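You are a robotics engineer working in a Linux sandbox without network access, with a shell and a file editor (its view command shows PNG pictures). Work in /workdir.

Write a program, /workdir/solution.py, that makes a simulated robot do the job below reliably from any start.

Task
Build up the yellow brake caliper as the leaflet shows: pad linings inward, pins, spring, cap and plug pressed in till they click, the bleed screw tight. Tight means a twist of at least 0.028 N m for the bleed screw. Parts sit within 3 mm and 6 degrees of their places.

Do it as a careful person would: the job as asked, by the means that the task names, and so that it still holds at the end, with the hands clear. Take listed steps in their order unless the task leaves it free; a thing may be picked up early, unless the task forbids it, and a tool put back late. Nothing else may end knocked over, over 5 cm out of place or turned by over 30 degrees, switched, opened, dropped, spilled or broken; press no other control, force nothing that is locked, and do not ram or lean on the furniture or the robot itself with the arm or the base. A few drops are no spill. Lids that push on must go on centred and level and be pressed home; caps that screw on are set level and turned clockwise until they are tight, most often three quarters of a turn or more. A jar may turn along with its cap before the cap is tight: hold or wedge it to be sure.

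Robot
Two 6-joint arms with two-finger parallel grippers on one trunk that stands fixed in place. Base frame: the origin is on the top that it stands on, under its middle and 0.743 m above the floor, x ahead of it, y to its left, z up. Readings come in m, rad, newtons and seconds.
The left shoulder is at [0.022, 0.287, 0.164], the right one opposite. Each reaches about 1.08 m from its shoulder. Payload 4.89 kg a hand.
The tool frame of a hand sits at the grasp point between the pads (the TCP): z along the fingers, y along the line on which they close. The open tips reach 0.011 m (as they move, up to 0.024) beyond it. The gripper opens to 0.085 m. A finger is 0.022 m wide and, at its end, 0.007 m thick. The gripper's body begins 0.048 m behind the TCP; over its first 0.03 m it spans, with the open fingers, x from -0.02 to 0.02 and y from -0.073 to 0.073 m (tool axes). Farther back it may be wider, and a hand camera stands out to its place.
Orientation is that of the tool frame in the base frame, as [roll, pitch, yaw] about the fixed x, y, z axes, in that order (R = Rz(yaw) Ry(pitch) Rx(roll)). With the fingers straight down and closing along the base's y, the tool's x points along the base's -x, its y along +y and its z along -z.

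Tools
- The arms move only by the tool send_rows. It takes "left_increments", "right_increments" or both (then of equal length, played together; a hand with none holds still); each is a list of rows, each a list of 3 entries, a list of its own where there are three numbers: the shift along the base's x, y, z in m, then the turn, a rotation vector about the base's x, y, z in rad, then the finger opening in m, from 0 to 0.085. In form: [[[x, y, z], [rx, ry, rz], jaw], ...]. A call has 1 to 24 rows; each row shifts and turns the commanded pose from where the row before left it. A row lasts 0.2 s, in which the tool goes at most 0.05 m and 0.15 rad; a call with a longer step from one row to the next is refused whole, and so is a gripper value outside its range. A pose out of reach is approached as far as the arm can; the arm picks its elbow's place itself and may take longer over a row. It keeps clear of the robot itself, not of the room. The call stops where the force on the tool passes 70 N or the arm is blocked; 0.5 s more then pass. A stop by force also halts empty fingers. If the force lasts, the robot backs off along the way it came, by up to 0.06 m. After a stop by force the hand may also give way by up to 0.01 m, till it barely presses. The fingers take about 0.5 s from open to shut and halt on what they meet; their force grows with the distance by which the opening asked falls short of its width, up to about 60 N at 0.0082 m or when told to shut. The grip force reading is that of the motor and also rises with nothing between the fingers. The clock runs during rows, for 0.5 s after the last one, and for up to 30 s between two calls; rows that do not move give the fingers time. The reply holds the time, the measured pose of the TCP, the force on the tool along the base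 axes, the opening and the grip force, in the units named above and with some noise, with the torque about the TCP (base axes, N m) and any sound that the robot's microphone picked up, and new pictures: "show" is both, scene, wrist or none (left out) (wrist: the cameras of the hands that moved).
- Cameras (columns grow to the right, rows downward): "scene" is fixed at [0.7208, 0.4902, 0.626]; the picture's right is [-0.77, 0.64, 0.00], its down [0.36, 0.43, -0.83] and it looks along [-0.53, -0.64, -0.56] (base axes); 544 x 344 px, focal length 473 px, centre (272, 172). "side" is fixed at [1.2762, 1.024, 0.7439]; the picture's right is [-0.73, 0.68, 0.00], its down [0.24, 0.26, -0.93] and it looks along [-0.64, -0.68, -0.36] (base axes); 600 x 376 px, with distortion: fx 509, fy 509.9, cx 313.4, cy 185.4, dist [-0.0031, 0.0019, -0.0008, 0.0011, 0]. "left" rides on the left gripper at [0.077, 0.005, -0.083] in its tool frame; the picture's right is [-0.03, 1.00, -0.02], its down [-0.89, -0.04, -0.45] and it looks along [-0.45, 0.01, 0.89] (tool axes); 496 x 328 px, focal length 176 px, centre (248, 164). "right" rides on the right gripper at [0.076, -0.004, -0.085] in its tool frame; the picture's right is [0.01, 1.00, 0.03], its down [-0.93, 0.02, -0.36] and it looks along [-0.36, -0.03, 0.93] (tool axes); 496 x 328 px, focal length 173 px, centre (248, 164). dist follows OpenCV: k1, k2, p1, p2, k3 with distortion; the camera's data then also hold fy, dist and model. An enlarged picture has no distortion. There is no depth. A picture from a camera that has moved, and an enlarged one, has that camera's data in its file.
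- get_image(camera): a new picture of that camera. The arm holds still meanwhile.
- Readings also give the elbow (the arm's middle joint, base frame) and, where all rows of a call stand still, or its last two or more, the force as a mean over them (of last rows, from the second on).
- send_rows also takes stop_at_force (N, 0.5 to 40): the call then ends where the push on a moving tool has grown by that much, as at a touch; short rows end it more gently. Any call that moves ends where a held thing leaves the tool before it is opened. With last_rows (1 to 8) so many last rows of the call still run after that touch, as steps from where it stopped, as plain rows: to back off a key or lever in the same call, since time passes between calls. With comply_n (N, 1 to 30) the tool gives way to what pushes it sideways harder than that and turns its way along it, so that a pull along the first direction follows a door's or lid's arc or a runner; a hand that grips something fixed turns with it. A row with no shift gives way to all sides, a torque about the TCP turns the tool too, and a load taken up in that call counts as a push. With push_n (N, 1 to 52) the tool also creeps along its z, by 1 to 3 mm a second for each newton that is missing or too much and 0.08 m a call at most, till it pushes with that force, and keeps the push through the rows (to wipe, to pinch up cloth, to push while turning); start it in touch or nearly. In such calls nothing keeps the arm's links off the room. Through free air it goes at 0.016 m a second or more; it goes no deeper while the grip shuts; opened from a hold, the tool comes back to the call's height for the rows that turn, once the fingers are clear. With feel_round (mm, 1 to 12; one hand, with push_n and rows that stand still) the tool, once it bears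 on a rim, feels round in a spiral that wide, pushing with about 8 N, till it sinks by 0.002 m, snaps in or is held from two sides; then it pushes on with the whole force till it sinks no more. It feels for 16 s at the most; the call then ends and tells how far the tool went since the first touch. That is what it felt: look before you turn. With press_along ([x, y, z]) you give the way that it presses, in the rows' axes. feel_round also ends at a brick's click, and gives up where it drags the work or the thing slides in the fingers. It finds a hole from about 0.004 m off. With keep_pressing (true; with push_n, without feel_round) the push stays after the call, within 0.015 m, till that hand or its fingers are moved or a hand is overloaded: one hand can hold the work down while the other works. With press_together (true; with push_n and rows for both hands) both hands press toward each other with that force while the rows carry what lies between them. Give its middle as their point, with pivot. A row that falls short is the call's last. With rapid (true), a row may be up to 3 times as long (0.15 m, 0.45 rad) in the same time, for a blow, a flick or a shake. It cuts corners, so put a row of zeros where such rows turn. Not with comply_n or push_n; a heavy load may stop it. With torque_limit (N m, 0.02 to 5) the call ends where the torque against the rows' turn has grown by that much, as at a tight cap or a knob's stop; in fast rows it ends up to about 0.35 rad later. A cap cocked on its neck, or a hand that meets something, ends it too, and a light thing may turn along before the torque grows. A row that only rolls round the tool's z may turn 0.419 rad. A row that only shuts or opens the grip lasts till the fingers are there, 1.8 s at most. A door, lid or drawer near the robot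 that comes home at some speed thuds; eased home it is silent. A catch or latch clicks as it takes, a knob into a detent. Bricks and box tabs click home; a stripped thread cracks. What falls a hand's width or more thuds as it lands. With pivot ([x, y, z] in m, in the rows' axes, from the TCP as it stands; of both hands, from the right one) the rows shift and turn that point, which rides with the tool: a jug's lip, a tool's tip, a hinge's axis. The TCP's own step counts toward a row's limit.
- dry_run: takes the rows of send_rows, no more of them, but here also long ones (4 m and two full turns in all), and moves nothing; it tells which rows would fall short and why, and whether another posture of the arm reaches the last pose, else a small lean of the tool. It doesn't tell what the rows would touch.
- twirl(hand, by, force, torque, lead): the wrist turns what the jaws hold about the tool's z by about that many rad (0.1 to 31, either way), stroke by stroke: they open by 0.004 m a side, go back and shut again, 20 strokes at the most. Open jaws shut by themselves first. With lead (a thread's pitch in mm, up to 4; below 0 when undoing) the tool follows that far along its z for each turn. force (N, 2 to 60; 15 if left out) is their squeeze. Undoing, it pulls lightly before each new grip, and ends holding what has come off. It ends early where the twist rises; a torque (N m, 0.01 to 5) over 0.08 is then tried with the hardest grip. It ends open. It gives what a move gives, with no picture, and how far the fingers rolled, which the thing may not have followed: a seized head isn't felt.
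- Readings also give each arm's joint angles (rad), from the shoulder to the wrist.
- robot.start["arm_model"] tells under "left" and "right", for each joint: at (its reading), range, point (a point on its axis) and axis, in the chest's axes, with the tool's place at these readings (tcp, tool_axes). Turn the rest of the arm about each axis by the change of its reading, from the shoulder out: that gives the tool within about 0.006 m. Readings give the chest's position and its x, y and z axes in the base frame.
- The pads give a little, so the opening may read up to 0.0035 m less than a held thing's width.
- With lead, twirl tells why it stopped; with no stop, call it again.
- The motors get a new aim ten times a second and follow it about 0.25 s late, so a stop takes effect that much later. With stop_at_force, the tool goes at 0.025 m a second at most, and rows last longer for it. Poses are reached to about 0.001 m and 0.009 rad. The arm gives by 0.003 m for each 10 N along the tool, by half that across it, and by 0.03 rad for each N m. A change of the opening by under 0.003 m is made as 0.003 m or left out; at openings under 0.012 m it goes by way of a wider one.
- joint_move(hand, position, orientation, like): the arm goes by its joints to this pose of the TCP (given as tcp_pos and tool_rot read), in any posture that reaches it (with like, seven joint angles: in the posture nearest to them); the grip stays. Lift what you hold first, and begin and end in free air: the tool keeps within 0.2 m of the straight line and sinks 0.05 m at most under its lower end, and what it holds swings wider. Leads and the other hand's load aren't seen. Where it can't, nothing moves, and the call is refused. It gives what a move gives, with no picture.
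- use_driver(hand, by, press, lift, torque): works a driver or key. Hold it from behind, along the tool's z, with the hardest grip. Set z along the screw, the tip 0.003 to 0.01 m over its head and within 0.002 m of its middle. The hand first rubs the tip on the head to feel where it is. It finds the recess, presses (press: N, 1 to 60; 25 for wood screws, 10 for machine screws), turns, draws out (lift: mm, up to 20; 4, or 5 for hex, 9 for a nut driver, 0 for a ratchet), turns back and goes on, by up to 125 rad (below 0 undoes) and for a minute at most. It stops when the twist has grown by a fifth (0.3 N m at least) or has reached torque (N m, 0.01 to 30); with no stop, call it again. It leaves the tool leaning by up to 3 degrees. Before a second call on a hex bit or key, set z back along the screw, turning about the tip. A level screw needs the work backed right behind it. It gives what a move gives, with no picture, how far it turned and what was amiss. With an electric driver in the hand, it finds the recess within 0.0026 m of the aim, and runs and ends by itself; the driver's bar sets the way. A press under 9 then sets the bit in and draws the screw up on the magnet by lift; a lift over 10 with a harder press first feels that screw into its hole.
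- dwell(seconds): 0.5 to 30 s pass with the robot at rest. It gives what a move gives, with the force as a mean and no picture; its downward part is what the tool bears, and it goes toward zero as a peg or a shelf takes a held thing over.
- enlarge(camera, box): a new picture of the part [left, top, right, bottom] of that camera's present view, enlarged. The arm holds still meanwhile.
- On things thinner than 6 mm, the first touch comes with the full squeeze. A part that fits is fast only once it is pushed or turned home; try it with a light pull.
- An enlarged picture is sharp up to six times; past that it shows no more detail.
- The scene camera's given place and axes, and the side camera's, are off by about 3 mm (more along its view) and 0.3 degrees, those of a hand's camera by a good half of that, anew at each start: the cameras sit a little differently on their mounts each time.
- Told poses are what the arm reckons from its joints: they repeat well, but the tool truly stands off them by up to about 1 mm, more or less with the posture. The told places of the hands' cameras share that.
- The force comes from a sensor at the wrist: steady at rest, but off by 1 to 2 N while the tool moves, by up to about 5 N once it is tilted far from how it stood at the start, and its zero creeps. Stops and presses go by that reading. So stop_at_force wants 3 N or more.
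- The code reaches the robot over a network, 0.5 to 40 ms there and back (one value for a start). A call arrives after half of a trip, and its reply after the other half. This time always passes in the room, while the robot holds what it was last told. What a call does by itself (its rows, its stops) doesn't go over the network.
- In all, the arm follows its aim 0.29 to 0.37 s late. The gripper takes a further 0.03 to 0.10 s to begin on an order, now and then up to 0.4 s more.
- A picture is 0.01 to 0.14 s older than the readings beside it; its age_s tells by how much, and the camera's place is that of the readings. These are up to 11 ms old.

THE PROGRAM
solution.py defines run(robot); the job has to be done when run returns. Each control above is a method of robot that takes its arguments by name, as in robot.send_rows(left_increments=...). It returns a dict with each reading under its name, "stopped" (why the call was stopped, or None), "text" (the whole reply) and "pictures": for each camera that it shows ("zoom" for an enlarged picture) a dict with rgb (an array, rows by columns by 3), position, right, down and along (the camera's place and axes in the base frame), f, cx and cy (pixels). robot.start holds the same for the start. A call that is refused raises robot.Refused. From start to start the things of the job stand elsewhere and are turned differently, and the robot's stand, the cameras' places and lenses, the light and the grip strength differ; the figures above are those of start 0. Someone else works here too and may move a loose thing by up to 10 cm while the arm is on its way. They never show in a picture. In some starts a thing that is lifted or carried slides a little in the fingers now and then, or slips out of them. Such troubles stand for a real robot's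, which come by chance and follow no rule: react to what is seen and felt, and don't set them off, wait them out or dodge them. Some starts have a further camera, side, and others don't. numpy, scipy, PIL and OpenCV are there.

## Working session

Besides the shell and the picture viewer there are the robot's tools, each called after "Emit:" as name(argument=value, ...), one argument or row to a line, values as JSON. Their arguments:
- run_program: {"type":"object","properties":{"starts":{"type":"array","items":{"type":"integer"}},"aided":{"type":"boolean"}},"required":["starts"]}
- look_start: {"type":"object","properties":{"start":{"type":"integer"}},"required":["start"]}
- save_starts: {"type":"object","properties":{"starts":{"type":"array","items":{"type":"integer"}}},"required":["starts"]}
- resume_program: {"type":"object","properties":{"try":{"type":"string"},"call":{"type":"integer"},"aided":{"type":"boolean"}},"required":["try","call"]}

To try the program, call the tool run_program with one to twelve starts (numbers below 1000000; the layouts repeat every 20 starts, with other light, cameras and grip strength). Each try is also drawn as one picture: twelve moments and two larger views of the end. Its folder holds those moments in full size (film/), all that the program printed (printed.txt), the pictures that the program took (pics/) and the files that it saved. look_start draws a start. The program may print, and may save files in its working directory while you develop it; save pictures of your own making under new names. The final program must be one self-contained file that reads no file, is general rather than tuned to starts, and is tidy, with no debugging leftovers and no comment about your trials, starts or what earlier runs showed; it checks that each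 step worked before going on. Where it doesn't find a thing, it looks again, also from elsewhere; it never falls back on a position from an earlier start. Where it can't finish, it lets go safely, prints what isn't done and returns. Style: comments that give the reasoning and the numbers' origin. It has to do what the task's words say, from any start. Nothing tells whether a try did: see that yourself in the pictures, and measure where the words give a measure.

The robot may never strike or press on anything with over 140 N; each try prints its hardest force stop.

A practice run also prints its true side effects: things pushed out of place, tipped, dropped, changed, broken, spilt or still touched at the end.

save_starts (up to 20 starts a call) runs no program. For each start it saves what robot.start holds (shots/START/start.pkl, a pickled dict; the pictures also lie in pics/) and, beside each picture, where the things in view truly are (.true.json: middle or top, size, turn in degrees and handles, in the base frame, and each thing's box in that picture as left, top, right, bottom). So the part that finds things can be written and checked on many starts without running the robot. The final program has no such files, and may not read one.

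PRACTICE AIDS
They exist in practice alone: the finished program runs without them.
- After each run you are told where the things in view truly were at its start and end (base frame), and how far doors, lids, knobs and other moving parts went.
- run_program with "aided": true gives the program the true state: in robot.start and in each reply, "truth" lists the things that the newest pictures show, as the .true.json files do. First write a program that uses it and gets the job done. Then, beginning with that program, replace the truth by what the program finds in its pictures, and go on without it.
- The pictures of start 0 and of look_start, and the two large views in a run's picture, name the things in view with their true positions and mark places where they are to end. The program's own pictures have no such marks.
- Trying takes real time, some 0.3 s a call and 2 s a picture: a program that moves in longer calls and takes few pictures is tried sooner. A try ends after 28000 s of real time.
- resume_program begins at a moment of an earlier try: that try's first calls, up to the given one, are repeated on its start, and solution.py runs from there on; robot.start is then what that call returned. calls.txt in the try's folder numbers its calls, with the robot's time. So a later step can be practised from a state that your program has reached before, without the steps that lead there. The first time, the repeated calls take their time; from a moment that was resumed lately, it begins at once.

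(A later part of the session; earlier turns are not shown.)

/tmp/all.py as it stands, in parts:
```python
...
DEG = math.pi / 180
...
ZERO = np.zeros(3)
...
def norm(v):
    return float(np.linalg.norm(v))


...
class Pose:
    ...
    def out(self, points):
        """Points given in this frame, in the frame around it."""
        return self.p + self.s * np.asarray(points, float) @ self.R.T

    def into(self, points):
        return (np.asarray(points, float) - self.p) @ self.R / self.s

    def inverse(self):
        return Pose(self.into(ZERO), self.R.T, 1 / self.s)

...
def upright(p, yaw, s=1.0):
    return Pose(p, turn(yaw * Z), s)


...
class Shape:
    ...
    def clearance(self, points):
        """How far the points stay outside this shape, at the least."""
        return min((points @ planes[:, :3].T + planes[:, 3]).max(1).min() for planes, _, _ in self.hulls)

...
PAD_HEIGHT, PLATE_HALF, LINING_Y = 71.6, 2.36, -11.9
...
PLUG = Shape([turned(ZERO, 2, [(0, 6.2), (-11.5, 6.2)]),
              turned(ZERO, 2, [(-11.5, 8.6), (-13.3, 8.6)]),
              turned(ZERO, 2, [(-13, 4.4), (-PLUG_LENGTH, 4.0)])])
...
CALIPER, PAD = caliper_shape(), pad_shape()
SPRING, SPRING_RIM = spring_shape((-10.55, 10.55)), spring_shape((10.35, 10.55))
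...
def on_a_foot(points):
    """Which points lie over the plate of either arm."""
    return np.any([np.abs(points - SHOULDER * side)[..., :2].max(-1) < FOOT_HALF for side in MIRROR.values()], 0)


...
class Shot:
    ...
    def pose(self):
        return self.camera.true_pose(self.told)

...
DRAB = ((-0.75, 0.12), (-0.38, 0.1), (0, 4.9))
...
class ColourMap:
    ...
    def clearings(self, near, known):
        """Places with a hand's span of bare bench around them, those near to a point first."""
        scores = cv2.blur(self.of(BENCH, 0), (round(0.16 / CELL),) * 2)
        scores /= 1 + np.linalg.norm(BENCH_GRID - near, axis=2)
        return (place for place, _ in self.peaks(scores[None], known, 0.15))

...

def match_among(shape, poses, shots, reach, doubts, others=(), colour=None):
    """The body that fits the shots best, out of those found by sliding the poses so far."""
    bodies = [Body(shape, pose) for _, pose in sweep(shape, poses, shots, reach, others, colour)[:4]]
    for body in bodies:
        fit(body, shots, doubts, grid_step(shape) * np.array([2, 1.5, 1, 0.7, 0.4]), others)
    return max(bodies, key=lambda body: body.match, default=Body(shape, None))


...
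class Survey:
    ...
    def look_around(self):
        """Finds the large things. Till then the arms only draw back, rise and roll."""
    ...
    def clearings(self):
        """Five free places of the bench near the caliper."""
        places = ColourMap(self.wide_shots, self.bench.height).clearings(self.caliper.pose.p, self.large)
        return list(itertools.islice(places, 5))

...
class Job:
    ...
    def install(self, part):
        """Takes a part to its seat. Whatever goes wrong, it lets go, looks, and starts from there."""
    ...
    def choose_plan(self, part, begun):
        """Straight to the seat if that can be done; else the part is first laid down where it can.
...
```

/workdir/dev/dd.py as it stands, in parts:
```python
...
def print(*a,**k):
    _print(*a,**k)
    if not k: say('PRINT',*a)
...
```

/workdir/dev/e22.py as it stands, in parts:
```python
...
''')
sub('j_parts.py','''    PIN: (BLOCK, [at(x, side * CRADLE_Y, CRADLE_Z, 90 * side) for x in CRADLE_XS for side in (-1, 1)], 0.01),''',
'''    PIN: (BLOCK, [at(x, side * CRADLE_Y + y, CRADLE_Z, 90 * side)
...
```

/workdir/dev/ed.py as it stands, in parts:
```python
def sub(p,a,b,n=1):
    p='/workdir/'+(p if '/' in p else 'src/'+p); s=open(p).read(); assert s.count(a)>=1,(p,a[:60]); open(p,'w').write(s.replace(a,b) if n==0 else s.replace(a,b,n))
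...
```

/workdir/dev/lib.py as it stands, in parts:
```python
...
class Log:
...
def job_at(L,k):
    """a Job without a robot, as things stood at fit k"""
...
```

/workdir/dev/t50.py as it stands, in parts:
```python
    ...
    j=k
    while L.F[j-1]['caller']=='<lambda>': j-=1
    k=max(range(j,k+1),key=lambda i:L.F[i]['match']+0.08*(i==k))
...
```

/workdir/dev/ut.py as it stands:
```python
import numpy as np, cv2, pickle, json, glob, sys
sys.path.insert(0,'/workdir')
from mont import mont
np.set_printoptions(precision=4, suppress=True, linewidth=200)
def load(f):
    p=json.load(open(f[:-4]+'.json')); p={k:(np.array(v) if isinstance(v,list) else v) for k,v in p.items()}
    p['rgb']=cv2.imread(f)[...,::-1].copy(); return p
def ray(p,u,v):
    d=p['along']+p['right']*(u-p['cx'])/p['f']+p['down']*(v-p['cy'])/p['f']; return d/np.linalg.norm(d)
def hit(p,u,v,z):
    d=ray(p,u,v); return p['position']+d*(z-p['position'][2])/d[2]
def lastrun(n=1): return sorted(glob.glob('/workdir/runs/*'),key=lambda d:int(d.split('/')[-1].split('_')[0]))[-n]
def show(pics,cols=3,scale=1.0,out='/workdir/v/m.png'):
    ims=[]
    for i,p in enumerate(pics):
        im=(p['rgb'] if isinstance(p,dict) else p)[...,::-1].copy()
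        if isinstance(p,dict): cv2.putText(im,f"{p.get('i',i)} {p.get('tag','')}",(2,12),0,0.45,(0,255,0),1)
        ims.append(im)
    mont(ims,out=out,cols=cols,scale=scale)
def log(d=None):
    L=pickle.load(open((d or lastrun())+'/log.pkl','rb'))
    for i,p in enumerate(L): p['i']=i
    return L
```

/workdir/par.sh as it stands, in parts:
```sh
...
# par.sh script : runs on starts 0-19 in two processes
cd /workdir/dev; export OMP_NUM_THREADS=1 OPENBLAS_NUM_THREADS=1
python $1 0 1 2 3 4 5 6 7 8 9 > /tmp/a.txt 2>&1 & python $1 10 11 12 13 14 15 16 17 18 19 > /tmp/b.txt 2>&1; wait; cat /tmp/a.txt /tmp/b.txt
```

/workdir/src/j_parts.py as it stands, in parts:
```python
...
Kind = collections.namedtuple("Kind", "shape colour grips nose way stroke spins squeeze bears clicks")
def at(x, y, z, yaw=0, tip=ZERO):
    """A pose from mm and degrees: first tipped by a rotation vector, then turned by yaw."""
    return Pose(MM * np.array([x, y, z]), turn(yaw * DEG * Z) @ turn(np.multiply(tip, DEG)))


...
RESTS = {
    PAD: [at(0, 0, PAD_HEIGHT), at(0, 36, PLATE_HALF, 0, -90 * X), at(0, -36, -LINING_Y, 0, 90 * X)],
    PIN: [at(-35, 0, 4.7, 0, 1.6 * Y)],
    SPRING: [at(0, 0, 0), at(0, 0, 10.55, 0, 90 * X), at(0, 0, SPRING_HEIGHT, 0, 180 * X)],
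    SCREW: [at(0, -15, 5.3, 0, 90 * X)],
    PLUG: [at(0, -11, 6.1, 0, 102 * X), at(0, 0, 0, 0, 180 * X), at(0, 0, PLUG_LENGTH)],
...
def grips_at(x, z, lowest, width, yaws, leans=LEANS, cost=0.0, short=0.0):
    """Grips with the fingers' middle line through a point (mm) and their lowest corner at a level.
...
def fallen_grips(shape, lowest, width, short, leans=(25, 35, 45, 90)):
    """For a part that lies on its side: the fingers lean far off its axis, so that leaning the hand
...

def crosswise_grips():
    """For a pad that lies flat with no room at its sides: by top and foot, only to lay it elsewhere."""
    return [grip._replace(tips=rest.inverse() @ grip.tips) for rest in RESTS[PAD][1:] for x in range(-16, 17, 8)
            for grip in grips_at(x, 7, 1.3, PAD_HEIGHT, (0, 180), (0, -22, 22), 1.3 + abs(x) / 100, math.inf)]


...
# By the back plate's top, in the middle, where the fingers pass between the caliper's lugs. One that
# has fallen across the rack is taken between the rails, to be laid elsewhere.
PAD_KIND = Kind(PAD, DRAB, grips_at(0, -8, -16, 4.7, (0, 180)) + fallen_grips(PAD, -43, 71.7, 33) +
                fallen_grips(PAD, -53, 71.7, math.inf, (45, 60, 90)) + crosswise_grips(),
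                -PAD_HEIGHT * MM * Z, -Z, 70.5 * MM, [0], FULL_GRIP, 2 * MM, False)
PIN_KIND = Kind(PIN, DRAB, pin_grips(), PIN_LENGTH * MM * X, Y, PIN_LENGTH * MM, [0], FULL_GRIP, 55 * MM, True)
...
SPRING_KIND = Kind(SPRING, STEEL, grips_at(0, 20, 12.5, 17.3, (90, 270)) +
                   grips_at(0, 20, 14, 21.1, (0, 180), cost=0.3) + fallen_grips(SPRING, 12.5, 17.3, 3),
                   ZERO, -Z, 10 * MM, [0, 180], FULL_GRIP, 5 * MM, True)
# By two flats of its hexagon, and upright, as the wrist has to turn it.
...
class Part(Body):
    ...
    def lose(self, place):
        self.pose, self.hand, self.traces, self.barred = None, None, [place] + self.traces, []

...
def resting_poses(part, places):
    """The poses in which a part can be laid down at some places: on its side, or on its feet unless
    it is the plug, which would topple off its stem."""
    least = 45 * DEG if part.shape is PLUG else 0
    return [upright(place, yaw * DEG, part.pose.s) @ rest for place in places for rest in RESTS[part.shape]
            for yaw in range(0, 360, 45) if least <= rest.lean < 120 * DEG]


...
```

View /workdir/v/m.png

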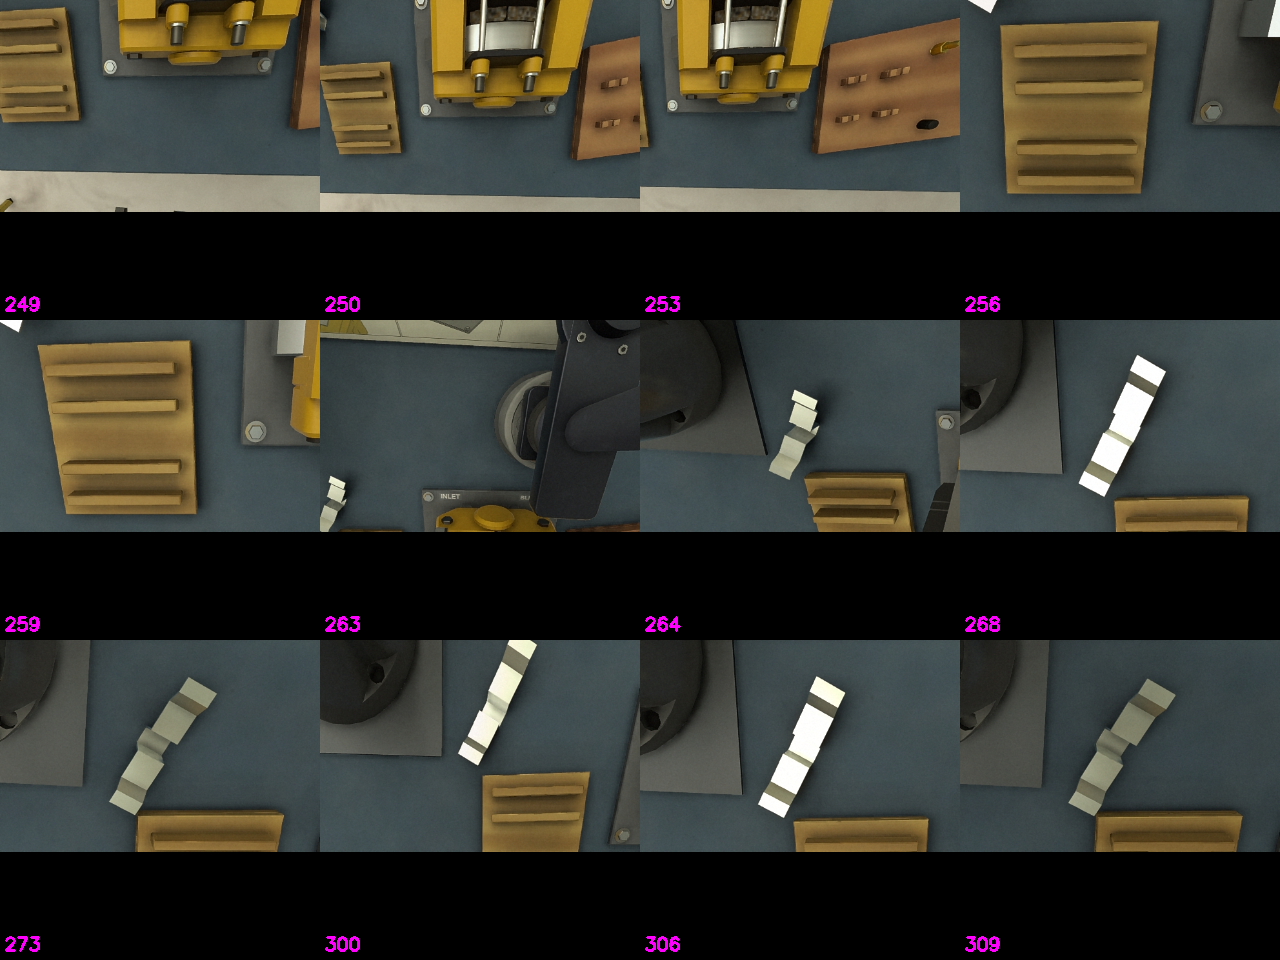

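```bash
cd /workdir && cat src/c_models.py | sed -n 1,158p; cat src/d_arm.py
```

```text
# All measures below are in mm at size 1 and were taken from calibrated close-up pictures. The
# caliper, its parts and their holders share one size factor, which is measured at run time.

# Caliper: origin on the bench under its middle, x along the disc, y the way that the pins go in.
BOSS_X, BOSS_Y, BOSS_TOP = 53.45, 43.95, 100.8
PIN_X, PIN_Z, WASHER_Y = 22.95, 95.15, -40.05
WALL_Y, DISC_Y, BRIDGE_TOP = 26.5, 10.7, 91.5


def caliper_shape():
    def wall(inset, top):
        return mirrored([(66.7 - inset / 2, top), (69.7 - inset, top - 3 + inset / 2),
                         (69.7 - inset, 45.4), (46.9 - inset / 2, 23.4 + inset)])

    arc = [(130 * math.sin(a), 130 * math.cos(a) - 57.55) for a in np.linspace(-0.32, 0.32, 13)]
    solids = [prism(arc + mirrored([(40, 24)]), (-DISC_Y, DISC_Y)),
              box((-100.25, 100.25), (-71.7, 71.7), (0, 6))]
    blinds = [box((-45, 45), (-30, 30), (23, 32)), box((-88, 88), (-11, 11), (6, 45))]
    loops = []
    for side in (-1, 1):
        boss, washer = (side * BOSS_X, BOSS_Y, 0), (side * PIN_X, 0, PIN_Z)
        bridge = [(39.5, BRIDGE_TOP), (63, BRIDGE_TOP), (68.7, 85.8), (68.7, 76), (37, 76), (37, 86)]
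        solids += [
            turned(boss, 2, [(70, 9.3), (BOSS_TOP, 9.3)]),
            turned(washer, 1, [(-38.4, 6.8), (WASHER_Y, 6.8)]),
            prism([(side * x, z) for x, z in bridge], (-32.5, 32.5)),
            np.vstack([prism(wall(0, 78.8), [side * 26.6]), prism(wall(2, 79.15), [side * 53.45]),
                       prism(wall(0, 81.15), [side * 29.5, side * 51.45])]),
            turned((0, 0, 53.5), 1, [(side * 45, 24.8), (side * 58.2, 24.8), (side * 62.1, 21)])]
        blinds.append(box((side * 36.9, side * 69), (-30, 30), (29, 77)))
        loops += [(circle((side * BOSS_X, BOSS_Y, BOSS_TOP), 2, 4.9), Z),
                  (circle((side * PIN_X, WASHER_Y, PIN_Z), 1, 4.25), -Y)]
        loops += [(circle((0, side * WALL_Y, 53.5), 1, r), -side * Y) for r in (20.4, 12.75)]
        for end in (-1, 1):
            lug_ys = (end * WALL_Y, end * 38.3)
            solids += [
                np.vstack([turned(washer, 1, [(y, 7) for y in lug_ys]),
                           box((side * PIN_X - 7, side * PIN_X + 7), lug_ys, [77])]),
                turned((side * 57.4, 0, 62.45), 1, [(end * 53, 7.15), (end * 56.7, 7.15)], 12)[1::2]]
            loops.append((circle((side * 90.2, end * 61.1, 7), 2, 7.8), Z))
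    return Shape(solids, loops, blinds)


# Pad: origin at the top of the back plate, in the middle; the lining faces -y.
PAD_HEIGHT, PLATE_HALF, LINING_Y = 71.6, 2.36, -11.9


def pad_shape():
    plate = mirrored([(32.3, -PAD_HEIGHT), (35.85, -68), (35.85, -24.2), (31.55, -5.2), (26.85, 0)])
    lining = [(0.9, -71), (29.7, -71), (31.8, -69), (31.8, -32.8), (22.3, -29.5), (0.9, -27.1)]
    holes = [(circle((side * PIN_X, face * PLATE_HALF, -8.15), 1, 4.8), face * Y)
             for side in (-1, 1) for face in (-1, 1)]
    return Shape([prism(plate, (-PLATE_HALF, PLATE_HALF))] +
                 [prism([(side * x, z) for x, z in lining], (LINING_Y, -PLATE_HALF)) for side in (-1, 1)], holes)


# Rack and block: origin on the bench under the middle. The places on them are those of the parts'
# own origins.
RACK_SLOT_Y, RACK_FLOOR = 33.4, 12.3
BLOCK_TOP, CRADLE_XS, CRADLE_Y, CRADLE_Z = 18.5, (-71.25, -23.35), -40.55, 31.35


def rack_shape():
    rails = [box((-42.8, 42.8), (slot * RACK_SLOT_Y + side * 8.7, slot * RACK_SLOT_Y + side * 15.7),
                 (11, 27.6)) for slot in (-1, 1) for side in (-1, 1)]
    return Shape([box((-52.55, 52.55), (-62.15, 62.15), (0, RACK_FLOOR))] + rails)


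def block_shape():
    posts = [box((x + side * 3.4, x + side * 10.1), (end * 20.3, end * 27.4), (17, 31.95))
             for x in CRADLE_XS for side in (-1, 1) for end in (-1, 1)]
    return Shape([box((-100.2, 100.2), (-71.25, 71.25), (0, BLOCK_TOP))] + posts)


# Spring: origin under its middle, level with its feet; x along it. Only the upper face shines,
# so the sheet is drawn thinner than it is.
SPRING_HEIGHT = 26.2


def spring_shape(ys):
    half = [(7.35, SPRING_HEIGHT), (9.15, 9.9), (30.9, 9.9), (38.4, 1.3), (48.1, 1.3)]
    line = np.array([(-x, z) for x, z in half[::-1]] + half)
    strips = [(a, b, unit(b - a)[::-1] * (0.2, -0.2)) for a, b in zip(line, line[1:])]
    return Shape([prism([a, b, b + under, a + under], ys) for a, b, under in strips])


def leaflet_shape():
    """Origin under the middle; the printed board leans back by 30 degrees, towards +y."""
    board = prism([(-95, 0), (-92, 0), (58, 261.5), (56, 262.5)], (-207, 207))
    ribs = [prism([(-90, 2), (79, 2), (8, 174)], (x - 1, x + 1)) for x in (-124, 124)]
    base = box((-92, 95), (-207, 207), (0, 2))
    return Shape([solid[:, [1, 0, 2]] for solid in (board, base)],
                 blinds=[rib[:, [1, 0, 2]] for rib in ribs])


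# Pin: origin where the shank leaves the head, x towards the point.
PIN_LENGTH, HEAD_LENGTH = 80.0, 11.0
PIN_HEAD = turned(ZERO, 0, [(-HEAD_LENGTH, 4.7), (0, 4.7)])
PIN = Shape([turned(ZERO, 0, [(0, 2.65), (75, 2.65), (PIN_LENGTH, 1)]), PIN_HEAD], patch=Shape([PIN_HEAD]))

# Screw, plug and cap: origin in the middle of the top, z up.
SCREW_LENGTH, PLUG_LENGTH, CAP_LENGTH = 30.4, 22.7, 14.0
SCREW = Shape([turned(ZERO, 2, [(0, 2.35), (-4.1, 3.5), (-7, 3.5)]),
               turned(ZERO, 2, [(-11.3, 6.3), (-19.7, 6.3)], 6),
               turned(ZERO, 2, [(-19.5, 4.8), (-SCREW_LENGTH, 4.8)])],
              blinds=[turned(ZERO, 2, [(-7, 2.6), (-11, 2.6)], 12)])
PLUG = Shape([turned(ZERO, 2, [(0, 6.2), (-11.5, 6.2)]),
              turned(ZERO, 2, [(-11.5, 8.6), (-13.3, 8.6)]),
              turned(ZERO, 2, [(-13, 4.4), (-PLUG_LENGTH, 4.0)])])
# The cap is dead black, so its top is drawn rounded: then only its outline counts.
CAP = Shape([turned(ZERO, 2, [(1.8 * math.cos(a) - 1.8, 4.6 + 1.8 * math.sin(a))
                              for a in np.linspace(0, math.pi / 2, 5)] + [(-CAP_LENGTH, 6.4)])])
CALIPER, PAD = caliper_shape(), pad_shape()
SPRING, SPRING_RIM = spring_shape((-10.55, 10.55)), spring_shape((10.35, 10.55))
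RACK, BLOCK, LEAFLET = rack_shape(), block_shape(), leaflet_shape()

# The robot's mast, in the base frame: its leaning pole, its neck, and the bracket that juts from it.
MAST_POLE = np.vstack([circle((0, 0, 80), 2, 20.5), circle((-170, 0, 800), 2, 20.5)])
MAST_STEM = Shape([MAST_POLE, turned(ZERO, 2, [(0, 30), (90, 30)])])
MAST_VIEW = Shape([MAST_POLE, turned(ZERO, 2, [(0, 50), (45, 50)]), box((-100, 73), (-26, 26), (86, 106))])

CORNER_X, CORNER_RADIUS = 6.05, 4.95  # the fingertips' rounded corners


def finger_reach(gap):
    """How far the fingertips stand beyond the TCP: the linkage swings them out as they shut."""
    return MM * np.interp(gap / MM, [0, 10, 20, 30, 40, 50, 60, 70, 85.3],
                          [24.2, 24.33, 24.0, 23.4, 22.3, 20.8, 18.8, 16.2, 10.96])


def finger_outline(gap):
    tip = finger_reach(gap) / MM
    return mirrored([(11, tip - 37.5)] + [
        (CORNER_X + CORNER_RADIUS * math.cos(a), tip - CORNER_RADIUS * (1 - math.sin(a)))
        for a in np.linspace(0, math.pi / 2, 6)])


def jaws_sweep(wide, shut):
    """The space in the tool frame that the two pads pass through as they shut."""
    return Shape([prism(finger_outline(shut), (side * shut / MM / 2, side * (wide / MM / 2 + 6.62)))
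                  for side in (-1, 1)])


def gripper_shape(gap):
    """The gripper in the tool frame. Only the two pads are measured; the linkage just hides."""
    half, tip, outline = gap / MM / 2 * 1.004, finger_reach(gap) / MM, finger_outline(gap)
    solids, blinds = [], [box((-32, 32), (-40, 40), (-130, -66))]
    for side in (-1, 1):
        solids += [prism(outline, (side * (half + a), side * (half + b)))
                   for a, b in ((0, 1.56), (1.56, 6.62))]
        knuckle = box((-15, 15), (side * (half + 1), side * (half + 22)), (tip - 60, tip - 39))
        blinds += [box((-8.5, 8.5), (side * (half + 6.8), side * (half + 16)), (tip - 40, tip - 5)),
                   np.vstack([knuckle, box((-21, 21), (side * 5, side * 72), (-90, -62))])]
    return Shape(solids, blinds=blinds, patch=Shape(solids))


# ---------------------------------------------------------------------------------------------
# The arms as strings of balls. Lengths are from the robot's arm model, girths from pictures with
# some 15 mm added; the left arm is the mirror image of the right one.
# ---------------------------------------------------------------------------------------------

SHOULDER = np.array([0.06, -0.42, 0.164])
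FOOT_HALF = 0.1  # of the square plate under it
UPPER_ARM, FOREARM, WRIST_SIDE, WRIST_LINK, TOOL_LENGTH = 0.425, 0.392, 0.134, 0.1, 0.242
MIRROR = {"right": np.array([1, 1, 1]), "left": np.array([1, -1, 1])}
# Swing, lift, elbow and roll, each a little short of its stop.
LOWEST, HIGHEST = np.array([-2.9, -1.6, 0.15, -2.98]), np.array([2.9, 1.9, 2.77, 2.98])


def on_a_foot(points):
    """Which points lie over the plate of either arm."""
    return np.any([np.abs(points - SHOULDER * side)[..., :2].max(-1) < FOOT_HALF for side in MIRROR.values()], 0)


def string(start, end, radius):
    """Balls (x, y, z, radius) that overlap along a line."""
    count = 2 + int(norm(np.subtract(end, start)) / (0.6 * radius))
    return np.column_stack([np.linspace(start, end, count), np.full(count, radius)])


# The mast between the arms, as the robot's own guard has it: foot, leaning pole and head.
MAST = np.vstack([string(0.02 * Z, 0.04 * Z, 0.05), string(0.08 * Z, (-0.17, 0, 0.8), 0.039),
                  [(-0.12, 0, 0.85, 0.11)]])


@functools.lru_cache(maxsize=None)
def hand_balls(gap):
    """In the tool frame: the camera with its bracket and the gripper's body, then the fingers."""
    half, tip = gap / MM / 2, finger_reach(gap) / MM
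    body = [(85, 0, -97, 28), (55, 0, -120, 20), (-20, 0, -115, 20), (0, 0, -100, 38)]
    finger = [(0, 30, -75, 28), (0, 46 + half / 5, -55, 20), (0, half + 22, tip - 60, 18),
              (0, half + 12, tip - 40, 14), (0, half + 7, tip - 25, 10)]
    finger += [(x * side, half + y, tip - z, radius) for side in (-1, 1)
               for x, y, z, radius in ((4, 7, 12, 7), (6, 3.3, 4, 3.5))]
    return MM * np.array(body + finger + [(x, -y, z, radius) for x, y, z, radius in finger])


class Posture:
    """How an arm stands, elbow up, with its tool at a pose. reached is False where it cannot."""

    def __init__(self, hand, tool):
        self.hand, self.tool = hand, tool
        mirror = MIRROR[hand]
        across, along = tool.R[:, 0] * mirror, tool.R[:, 2] * mirror
        wrist = tool.p * mirror - TOOL_LENGTH * along - SHOULDER
        spread = math.hypot(wrist[0], wrist[1])
        self.swing = math.atan2(wrist[1], wrist[0]) - math.asin(min(1, WRIST_SIDE / (spread + 1e-9)))
        ahead = np.array([math.cos(self.swing), math.sin(self.swing), 0])
        aside = np.array([-ahead[1], ahead[0], 0])
        link = unit(np.cross(along, aside))
        self.roll = math.atan2(np.cross(across, link) @ along, -link @ across)
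        far = wrist - WRIST_LINK * link - WRIST_SIDE * aside
        bend = (far @ far - UPPER_ARM ** 2 - FOREARM ** 2) / (2 * UPPER_ARM * FOREARM)
        self.bend = bend = math.acos(min(1, max(-1, bend)))
        lift = math.atan2(far @ ahead, far[2]) - math.atan2(
            FOREARM * math.sin(bend), UPPER_ARM + FOREARM * math.cos(bend))
        angles = np.array([self.swing, lift, bend, self.roll])
        self.reached = (spread > WRIST_SIDE + 0.02 and abs(along @ aside) < 0.95
                        and bool(np.all((angles > LOWEST) & (angles < HIGHEST))))
        up = math.sin(lift) * ahead + math.cos(lift) * Z
        self.limbs = [[(-0.13 * Z, ZERO, 0.07), (-0.124 * Z, -0.124 * Z, 0.097)],
                      [(0.138 * aside - 0.017 * up, 0.138 * aside + 0.43 * up, 0.075)],
                      [(UPPER_ARM * up + 0.02 * aside, far, 0.056), (far, far + WRIST_SIDE * aside, 0.05)],
                      [(wrist - 0.115 * link, wrist, 0.05), (wrist - 0.015 * along, wrist + 0.11 * along, 0.045)]]

    def arm(self):
        """Four groups of balls: foot and shoulder, upper arm, forearm, wrist."""
        return [(np.vstack([string(*limb) for limb in group]) + (*SHOULDER, 0)) * (*MIRROR[self.hand], 1)
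                for group in self.limbs]

    def carried(self, balls):
        """Balls given in the tool frame, in the base frame."""
        return np.column_stack([self.tool.out(balls[:, :3]), balls[:, 3]])


def held_out(hand, swing, reach, height, roll):
    """The pose of a tool that points down, from its arm's swing and roll and its reach and height."""
    p = SHOULDER * (1, 1, 0) + turn(swing * Z) @ (reach, WRIST_SIDE, height)
    return Pose(p * MIRROR[hand], pointing_down((swing + math.pi - roll) * MIRROR[hand][1]))


def bearings(hand, tool):
    """The inverse of held_out; a tool that leans is taken as if it were set upright."""
    x, y, _ = tool.p * MIRROR[hand] - SHOULDER
    reach = math.sqrt(max(x * x + y * y - WRIST_SIDE ** 2, 1e-4))
    swing = math.atan2(y, x) - math.atan2(WRIST_SIDE, reach)
    yaw = math.atan2(tool.R[1, 0] + tool.R[0, 1], tool.R[0, 0] - tool.R[1, 1])
    roll = Posture(hand, tool).roll
    return np.array([swing, reach, tool.p[2], roll + wrap(swing + math.pi - yaw * MIRROR[hand][1] - roll)])


def gaps_between(balls, others):
    """For each ball, the free distance to the nearest of the others."""
    return (cdist(balls[:, :3], others[:, :3]) - others[:, 3]).min(1) - balls[:, 3]
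```

```bash
cd /workdir/dev && cat > e2.py <<'EOF'
from ed import *
sub('j_parts.py','''def crosswise_grips():
    """For a pad that lies flat with no room at its sides: by top and foot, only to lay it elsewhere."""
    return [grip._replace(tips=rest.inverse() @ grip.tips) for rest in RESTS[PAD][1:] for x in range(-16, 17, 8)
            for grip in grips_at(x, 7, 1.3, PAD_HEIGHT, (0, 180), (0, -22, 22), 1.3 + abs(x) / 100, math.inf)]
''','''def crosswise_grips(rests, lowest, width):
    """Across a part that lies in one of some ways, down to a level over the top: only to lay it anew."""
    return [grip._replace(tips=rest.inverse() @ grip.tips) for rest in rests for x in range(-16, 17, 8)
            for grip in grips_at(x, lowest + 5.7, lowest, width, (0, 180), (0, -22, 22), 1.3 + abs(x) / 100, math.inf)]
''')
sub('j_parts.py','''# has fallen across the rack is taken between the rails, to be laid elsewhere.
PAD_KIND = Kind(PAD, DRAB, grips_at(0, -8, -16, 4.7, (0, 180)) + fallen_grips(PAD, -43, 71.7, 33) +
                fallen_grips(PAD, -53, 71.7, math.inf, (45, 60, 90)) + crosswise_grips(),
''','''# has fallen across the rack is taken between the rails, and one with no room at its sides by top
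# and foot, to be laid elsewhere.
PAD_KIND = Kind(PAD, DRAB, grips_at(0, -8, -16, 4.7, (0, 180)) + fallen_grips(PAD, -43, 71.7, 33) +
                fallen_grips(PAD, -53, 71.7, math.inf, (45, 60, 90)) + crosswise_grips(RESTS[PAD][1:], 1.3, PAD_HEIGHT),
''')
sub('j_parts.py','''                   grips_at(0, 20, 14, 21.1, (0, 180), cost=0.3) + fallen_grips(SPRING, 12.5, 17.3, 3),
                   ZERO, -Z,''','''                   grips_at(0, 20, 14, 21.1, (0, 180), cost=0.3) + fallen_grips(SPRING, 12.5, 17.3, 3) +
                   crosswise_grips(RESTS[SPRING][2:], 11, 21.1),
                   ZERO, -Z,''')
sub('j_parts.py','''    it is the plug, which would topple off its stem."""
    least = 45 * DEG if part.shape is PLUG else 0
    return [upright(place, yaw * DEG, part.pose.s) @ rest for place in places for rest in RESTS[part.shape]
            for yaw in range(0, 360, 45) if least <= rest.lean < 120 * DEG]
''','''    it is the plug, which would topple off its stem. A spring that was upside down has a finger under
    that side, so it is only tilted by 50 degrees: from 36 on, it settles on its side by itself."""
    least = 45 * DEG if part.shape is PLUG else 0
    rests = [rest for rest in RESTS[part.shape] if least <= rest.lean < 120 * DEG]
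    rests += [at(0, 0, 29.4, 0, 130 * X)] * (part.shape is SPRING)
    return [upright(place, yaw * DEG, part.pose.s) @ rest
            for place in places for rest in rests for yaw in range(0, 360, 45)]
''')
EOF
python e2.py && cat > res1.py <<'EOF'
_run2=run
def run(robot):
    pics={}
    for c in ('scene','left','right'):
        pics[c]=robot.get_image(camera=c)['pictures'][c]
    robot.start['pictures']=pics
    _run2(robot)
def _build(self):
    self.survey.look_around()
    for p in self.parts[:4]:
        p.pose=self.caliper.pose@p.seat; self.done.append(p)
    self.parts[4].lose(np.array([0.12,-0.25,0.05]))
    for part in self.parts[4:5]:
        self.install(part); self.done.append(part)
Job.build=_build
EOF
cd .. && python dev/lint.py; awk 'length>120' src/*.py; ./mk.sh debug.py res1.py; cat dev/drop.py
```

```text
undefined []
unused [] []
2470 solution.py
# ---- development only: drops each part once ----
_DROPPED=set(); _ci=Job.carry_in
_ONLY=('back pad','front pad','first pin','second pin','spring'); _DROP=('back pad','first pin','spring')
def _carry_in(self,part,plan):
    if part.name in _DROPPED or part.name not in _DROP: return _ci(self,part,plan)
    _DROPPED.add(part.name); rig=self.rig; h=plan.hand
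    rng=np.random.default_rng(int(abs(self.caliper.pose.p[0])*50)+len(part.name)+int(rig.robot.start['left_tcp_pos'][0]*1e4))
    self.lift(h); route=self.bench.route(h,self.holding(part,plan,part.kind.stroke+STAND_OFF,2*OVER_SEAT)) or []
    k=int(rng.uniform(0.1,0.75)*len(route)); rig.move(h,*route[:k])
    d=rng.normal(0,1,3); rig.jaws[h]=opening(plan.grip); rig.move(h,Pose(rig.tool(h).p+0.006*d*(1,1,0),turn(0.08*d)@rig.tool(h).R)); rig.stay(h,2); rig.shift(h,0.01*Z); rig.grip(h,0)
    raise Trouble(f'DROP {k}/{len(route)} {rig.tool(h).p.round(3)}')
Job.carry_in=_carry_in
_in=Job.install
def _install(self,part):
    if part.name in _ONLY:
        try: _in(self,part)
        except Trouble as t: print('FAILED',t)
Job.install=_install
ATTEMPTS=7
_af=Survey.as_fallen
def _as_fallen(self,part,*a):
    b=_af(self,part,*a); say('FALLEN',part.name,_pp(b.pose),'m%.2f'%b.match,'fit',len(_FITS)-1); return b
Survey.as_fallen=_as_fallen
```

Emit:
resume_program(
  try="069_start420",
  call=277,
)

```text
start 420: the program ran to its end; ended at 676 s after 158 calls; force stops 0; side effects: none; picture: runs/070_start420/film.png
truly, at the start (base frame, m): caliper pad middle [0.265, -0.225, 0.045], turned -86.0 degrees; caliper pad middle [0.201, -0.229, 0.045], turned -86.0 degrees; pad pin middle [0.221, 0.107, 0.028], turned 101.0 degrees; pad pin middle [0.212, 0.152, 0.028], turned 101.0 degrees; pad spring middle [0.107, -0.207, 0.01], turned 99.0 degrees; bleed screw middle [0.157, 0.189, 0.02], turned -94.0 degrees; dust cap middle [0.242, 0.215, 0.023], turned 118.0 degrees; inlet plug middle [0.149, 0.234, 0.018], turned -12.0 degrees
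truly, at the end (base frame, m): caliper pad middle [0.147, -0.048, 0.063], turned 92.0 degrees; caliper pad middle [0.182, -0.048, 0.063], turned -87.0 degrees; pad pin middle [0.171, -0.07, 0.09], turned 92.0 degrees; pad pin middle [0.17, -0.026, 0.09], turned 92.0 degrees; pad spring middle [0.164, -0.048, 0.099], turned 93.0 degrees; bleed screw middle [0.157, 0.188, 0.02], turned -94.0 degrees; dust cap middle [0.242, 0.215, 0.023], turned 118.0 degrees; inlet plug middle [0.149, 0.234, 0.018], turned -12.0 degrees
real 680 s, cpu 75, 54 pictures, 204 MB
```

```bash
cd /workdir && grep -E "PLAN|MEASURE|PRINT|snap|click|thud|put_away|let_go" runs/070_start420/trace.txt | cut -c1-220
```

```text
 520.5 PLAN spring left  REST lean 180 cost 1.30 short inf [[1.29, 0.69, 0.03, -2.31], [1.13, 0.25, 0.03, -1.23]]
 549.3 put_away travel l 24  [46.6, 134.0, 130.2] F [-2.0, -1.7, -3.2] gap 20.4 74.0 
 550.5 put_away travel l 3  [46.9, 133.8, 66.9] F [-2.2, -1.4, -3.1] gap 20.4 74.3 
 551.3 put_away settle l 1  [46.7, 133.1, 52.7] F [-2.2, -1.7, -3.5] gap 20.4 74.6 
 552.3 put_away tare l 2  [46.7, 133.0, 52.8] F [-2.2, -1.6, -3.5] gap 20.4 74.5 
 553.8 attempt put_away l 1 {'stop_at_force': 7.0} [46.8, 132.9, 30.5] F [-1.2, -2.0, -2.6] gap 20.4 74.8 
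 554.9 let_go grip l 1  [46.8, 132.9, 30.5] F [-1.2, -2.1, -2.5] gap 31.2 0.1 
 556.3 put_away let_go l 4  [74.0, 105.9, 62.6] F [-2.3, -2.4, -4.3] gap 31.2 0.1 
 611.8 PLAN spring left   lean 90 cost 1.33 short 0.003 [[1.17, 0.23, 0.02, 0.39], [1.04, 0.46, 0.11, 1.08]]
 649.7 let_go grip l 1  [181.2, -47.4, 113.1] F [-0.7, 0.5, -3.0] gap 27.2 0.1 
 651.1 attempt let_go l 4  [231.8, -45.6, 112.6] F [-0.9, 0.7, -3.4] gap 27.2 0.0 
 651.1 MEASURE spring  [0.1 0.3 1.3] 0.2
 651.1 PLAN spring left begun  lean 0 cost 0.00 short 0.000 [[1.07, 0.46, 0.12, 1.11], [1.07, 0.46, 0.12, 1.11]]
 664.3 attempt press l 1  [164.2, -48.8, 123.6] F [-0.2, 4.0, 17.9] gap 16.4 75.7 {'heard': 'snap'}
 667.4 let_go grip l 1  [164.2, -48.8, 123.6] F [-0.1, 0.4, -0.9] gap 26.8 0.1 
 668.8 attempt let_go l 4  [164.2, -48.1, 172.7] F [-0.6, 1.7, -1.5] gap 26.8 0.0 
 668.8 MEASURE spring fast [-0.   0.1  0.2] 0.1
 675.6 PRINT real 680 s, cpu 75, 54 pictures, 204 MB
```

View /workdir/runs/070_start420/film.png

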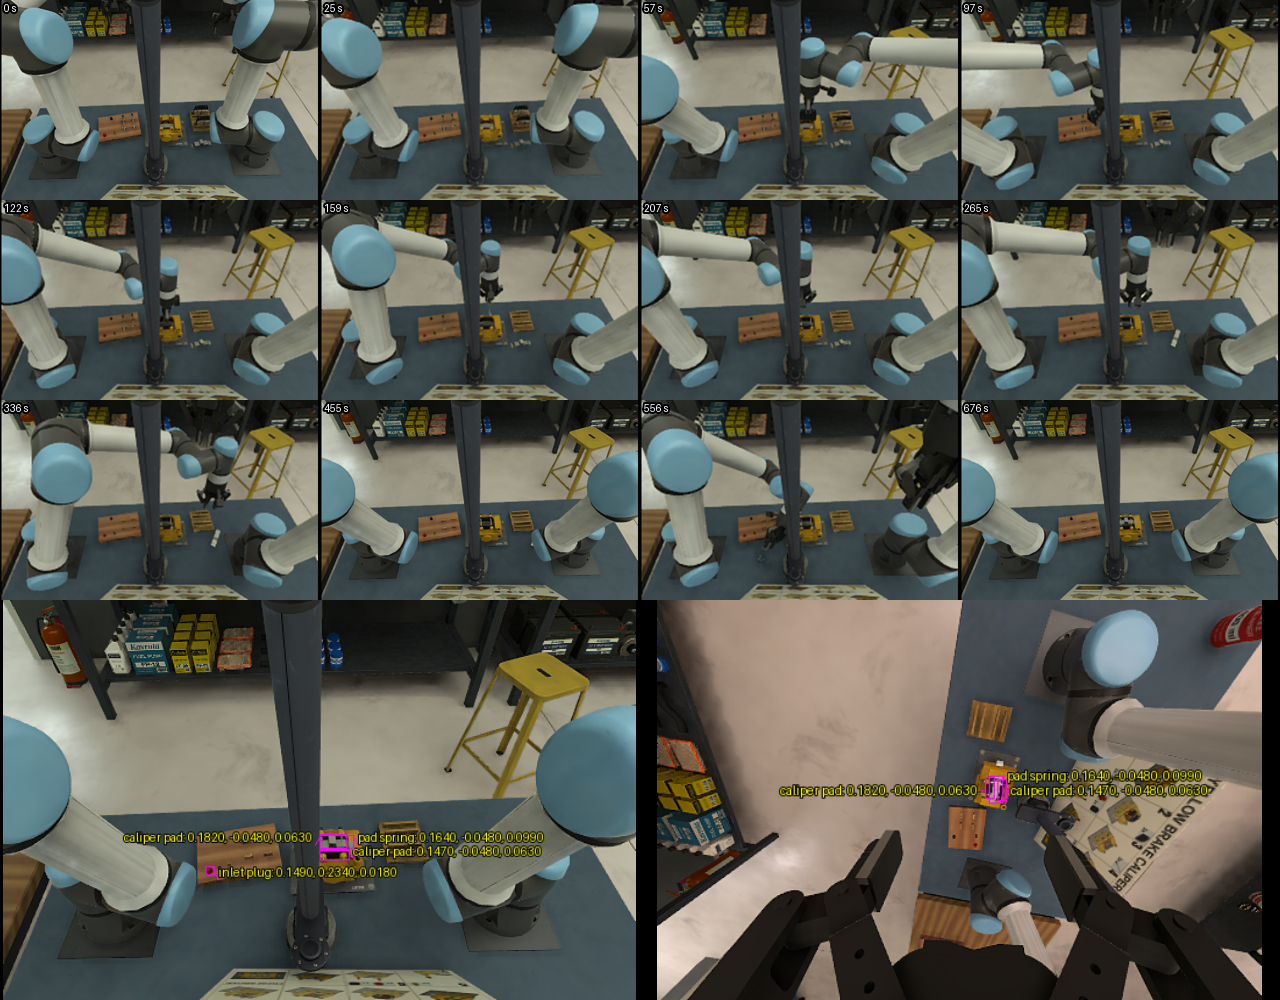

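```bash
cd /workdir/dev && nproc && free -g | head -2 && ls -d ../runs/064* ../runs/062* | tr '\n' ' ' && cat > gaps.py <<'EOF'
import os; os.environ['OMP_NUM_THREADS']='1'; os.environ['OPENBLAS_NUM_THREADS']='1'
from lib import *
import sys,time,signal
run_=sys.argv[1]; L=Log(run_)
rng=np.random.default_rng(int(run_[-3:]))
class TO(Exception): pass
def h(*a): raise TO()
signal.signal(signal.SIGALRM,h)
k=max(i for i,f in enumerate(L.F) if f['shape']=='CAP')
J,_,b=job_at(L,k)
C=J.survey.clearings(); J.survey.clearings=lambda:C
home={}
for f in L.F:
    if f['caller']=='match_among' or f['caller']=='<lambda>':
        if f['match']>0.6 and not f['hand'] and f['shape'] not in home: home[f['shape']]=f['pose'][0]
N={id(v):n for n,v in list(globals().items()) if isinstance(v,Shape)}
for i in (0,1,2,4,5,6,7):
    part=J.parts[i]
    for j,p in enumerate(J.parts): p.pose=J.caliper.pose@p.seat if j<i else None
    for r,rest in enumerate(RESTS[part.shape]):
        if (part.shape is PAD and r==0) or (part.shape is PLUG and r==2): continue
        for n in range(2):
            for _ in range(200):
                t=rng.uniform(0,0.8); pl=home[N[id(part.shape)]]*(1-t)+J.caliper.pose.p*t+rng.normal(0,0.04,3); pl[2]=J.bench.height
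                q=J.survey.block.pose.into(pl); on=abs(q[0])<0.1 and abs(q[1])<0.07
                pl[2]+=on*0.0185*J.bench.size
                pose=upright(pl,rng.uniform(0,6.28),J.bench.size)@rest; sk=pose.out(part.shape.skin)+0.0012*Z
                if all(T.shape.clearance(T.pose.into(sk))>0.0002 for T in J.survey.large) and not on_a_foot(sk).any() and norm(sk[:,:2],axis=1).min()>0.052: break
            part.pose=pose; t=time.time(); signal.alarm(90)
            try:
                p=J.choose_plan(part,False); res='rest' if p.rest else 'seat'
            except DeadEnd: res='DEAD'
            except TO: res='SLOW'
            signal.alarm(0)
            gap=[round(1000*T.shape.clearance(T.pose.into(sk))) for T in J.survey.large]
            print(run_,part.name.replace(' ','_'),r,res,'%.0fs'%(time.time()-t),'block'*bool(on) or 'bench',pl.round(3).tolist(),round(pose.yaw/DEG),gap,flush=True)
EOF
timeout 500 python gaps.py $(basename $(ls -d ../runs/064* | head -1))
```

```text
2
               total        used        free      shared  buff/cache   available
Mem:               3           0           3           0           0           3
../runs/062_start342 ../runs/062_start345 ../runs/062_start346 ../runs/062_start347 ../runs/062_start348 ../runs/062_start349 ../runs/062_start350 ../runs/062_start351 ../runs/062_start352 ../runs/062_start353 ../runs/062_start354 ../runs/062_start355 ../runs/064_start348 ../runs/064_start356 ../runs/064_start358 ../runs/064_start359 ../runs/064_start360 ../runs/064_start362 ../runs/064_start363 ../runs/064_start364 ../runs/064_start365 ../runs/064_start366 ../runs/064_start373 ../runs/064_start379 Traceback (most recent call last):
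  File "/workdir/dev/gaps.py", line 28, in <module>
    if all(T.shape.clearance(T.pose.into(sk))>0.0002 for T in J.survey.large) and not on_a_foot(sk).any() and norm(sk[:,:2],axis=1).min()>0.052: break
                                                                                                              ~~~~^^^^^^^^^^^^^^^^^
TypeError: norm() got an unexpected keyword argument 'axis'
```

```bash
cd /workdir/dev && sed -i 's/norm(sk\[:,:2\],axis=1)/np.linalg.norm(sk[:,:2],axis=1)/' gaps.py && (ls -d ../runs/064* | xargs -n1 basename | xargs -P2 -I{} sh -c 'timeout 1500 python gaps.py {} > /tmp/gaps_{}.txt 2>&1'; cat /tmp/gaps_064*.txt | awk '{print $2,$3,$4}' | sort | uniq -c)
```

```text
Still running in the background as job /tmp/bash_jobs.1000/b7af4d005e63 (pid 24059).
```

```bash
ls /tmp/bash_jobs.1000/b7af4d005e63; wc -l /tmp/gaps_064*.txt; ps aux | grep gaps.py | grep -v grep | cut -c1-160; cat /tmp/gaps_064*.txt | awk '{print $2,$3,$4}' | sort | uniq -c
```

```text
pid
rc
stderr
stdout
waiter
   28 /tmp/gaps_064_start348.txt
   13 /tmp/gaps_064_start356.txt
   28 /tmp/gaps_064_start358.txt
   28 /tmp/gaps_064_start359.txt
   28 /tmp/gaps_064_start360.txt
   28 /tmp/gaps_064_start362.txt
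   28 /tmp/gaps_064_start363.txt
   28 /tmp/gaps_064_start364.txt
   28 /tmp/gaps_064_start365.txt
   28 /tmp/gaps_064_start366.txt
   28 /tmp/gaps_064_start373.txt
   13 /tmp/gaps_064_start379.txt
  306 total
      2   
      2 "/workdir/dev/gaps.py", line 24,
      2 'PIN'  
      2 (most recent call
     22 back_pad 1 rest
      2 back_pad 1 seat
      2 back_pad 2 DEAD
      2 back_pad 2 SLOW
     18 back_pad 2 rest
      2 back_pad 2 seat
      4 bleed_screw 0 DEAD
      7 bleed_screw 0 rest
      9 bleed_screw 0 seat
      2 dust_cap 0 DEAD
     18 dust_cap 0 seat
      3 dust_cap 1 DEAD
      6 dust_cap 1 rest
     11 dust_cap 1 seat
     14 dust_cap 2 DEAD
      6 dust_cap 2 rest
      3 first_pin 0 DEAD
      3 first_pin 0 rest
     14 first_pin 0 seat
     22 front_pad 1 rest
      2 front_pad 1 seat
      2 front_pad 2 DEAD
      2 front_pad 2 SLOW
     16 front_pad 2 rest
      4 front_pad 2 seat
      7 inlet_plug 0 DEAD
      6 inlet_plug 0 rest
      7 inlet_plug 0 seat
      8 inlet_plug 1 DEAD
     12 inlet_plug 1 rest
      2 pl=home[N[id(part.shape)]]*(1-t)+J.caliper.pose.p*t+rng.normal(0,0.04,3); pl[2]=J.bench.height 
     20 spring 0 seat
      4 spring 1 DEAD
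      9 spring 1 rest
      7 spring 1 seat
      3 spring 2 DEAD
     17 spring 2 rest
```

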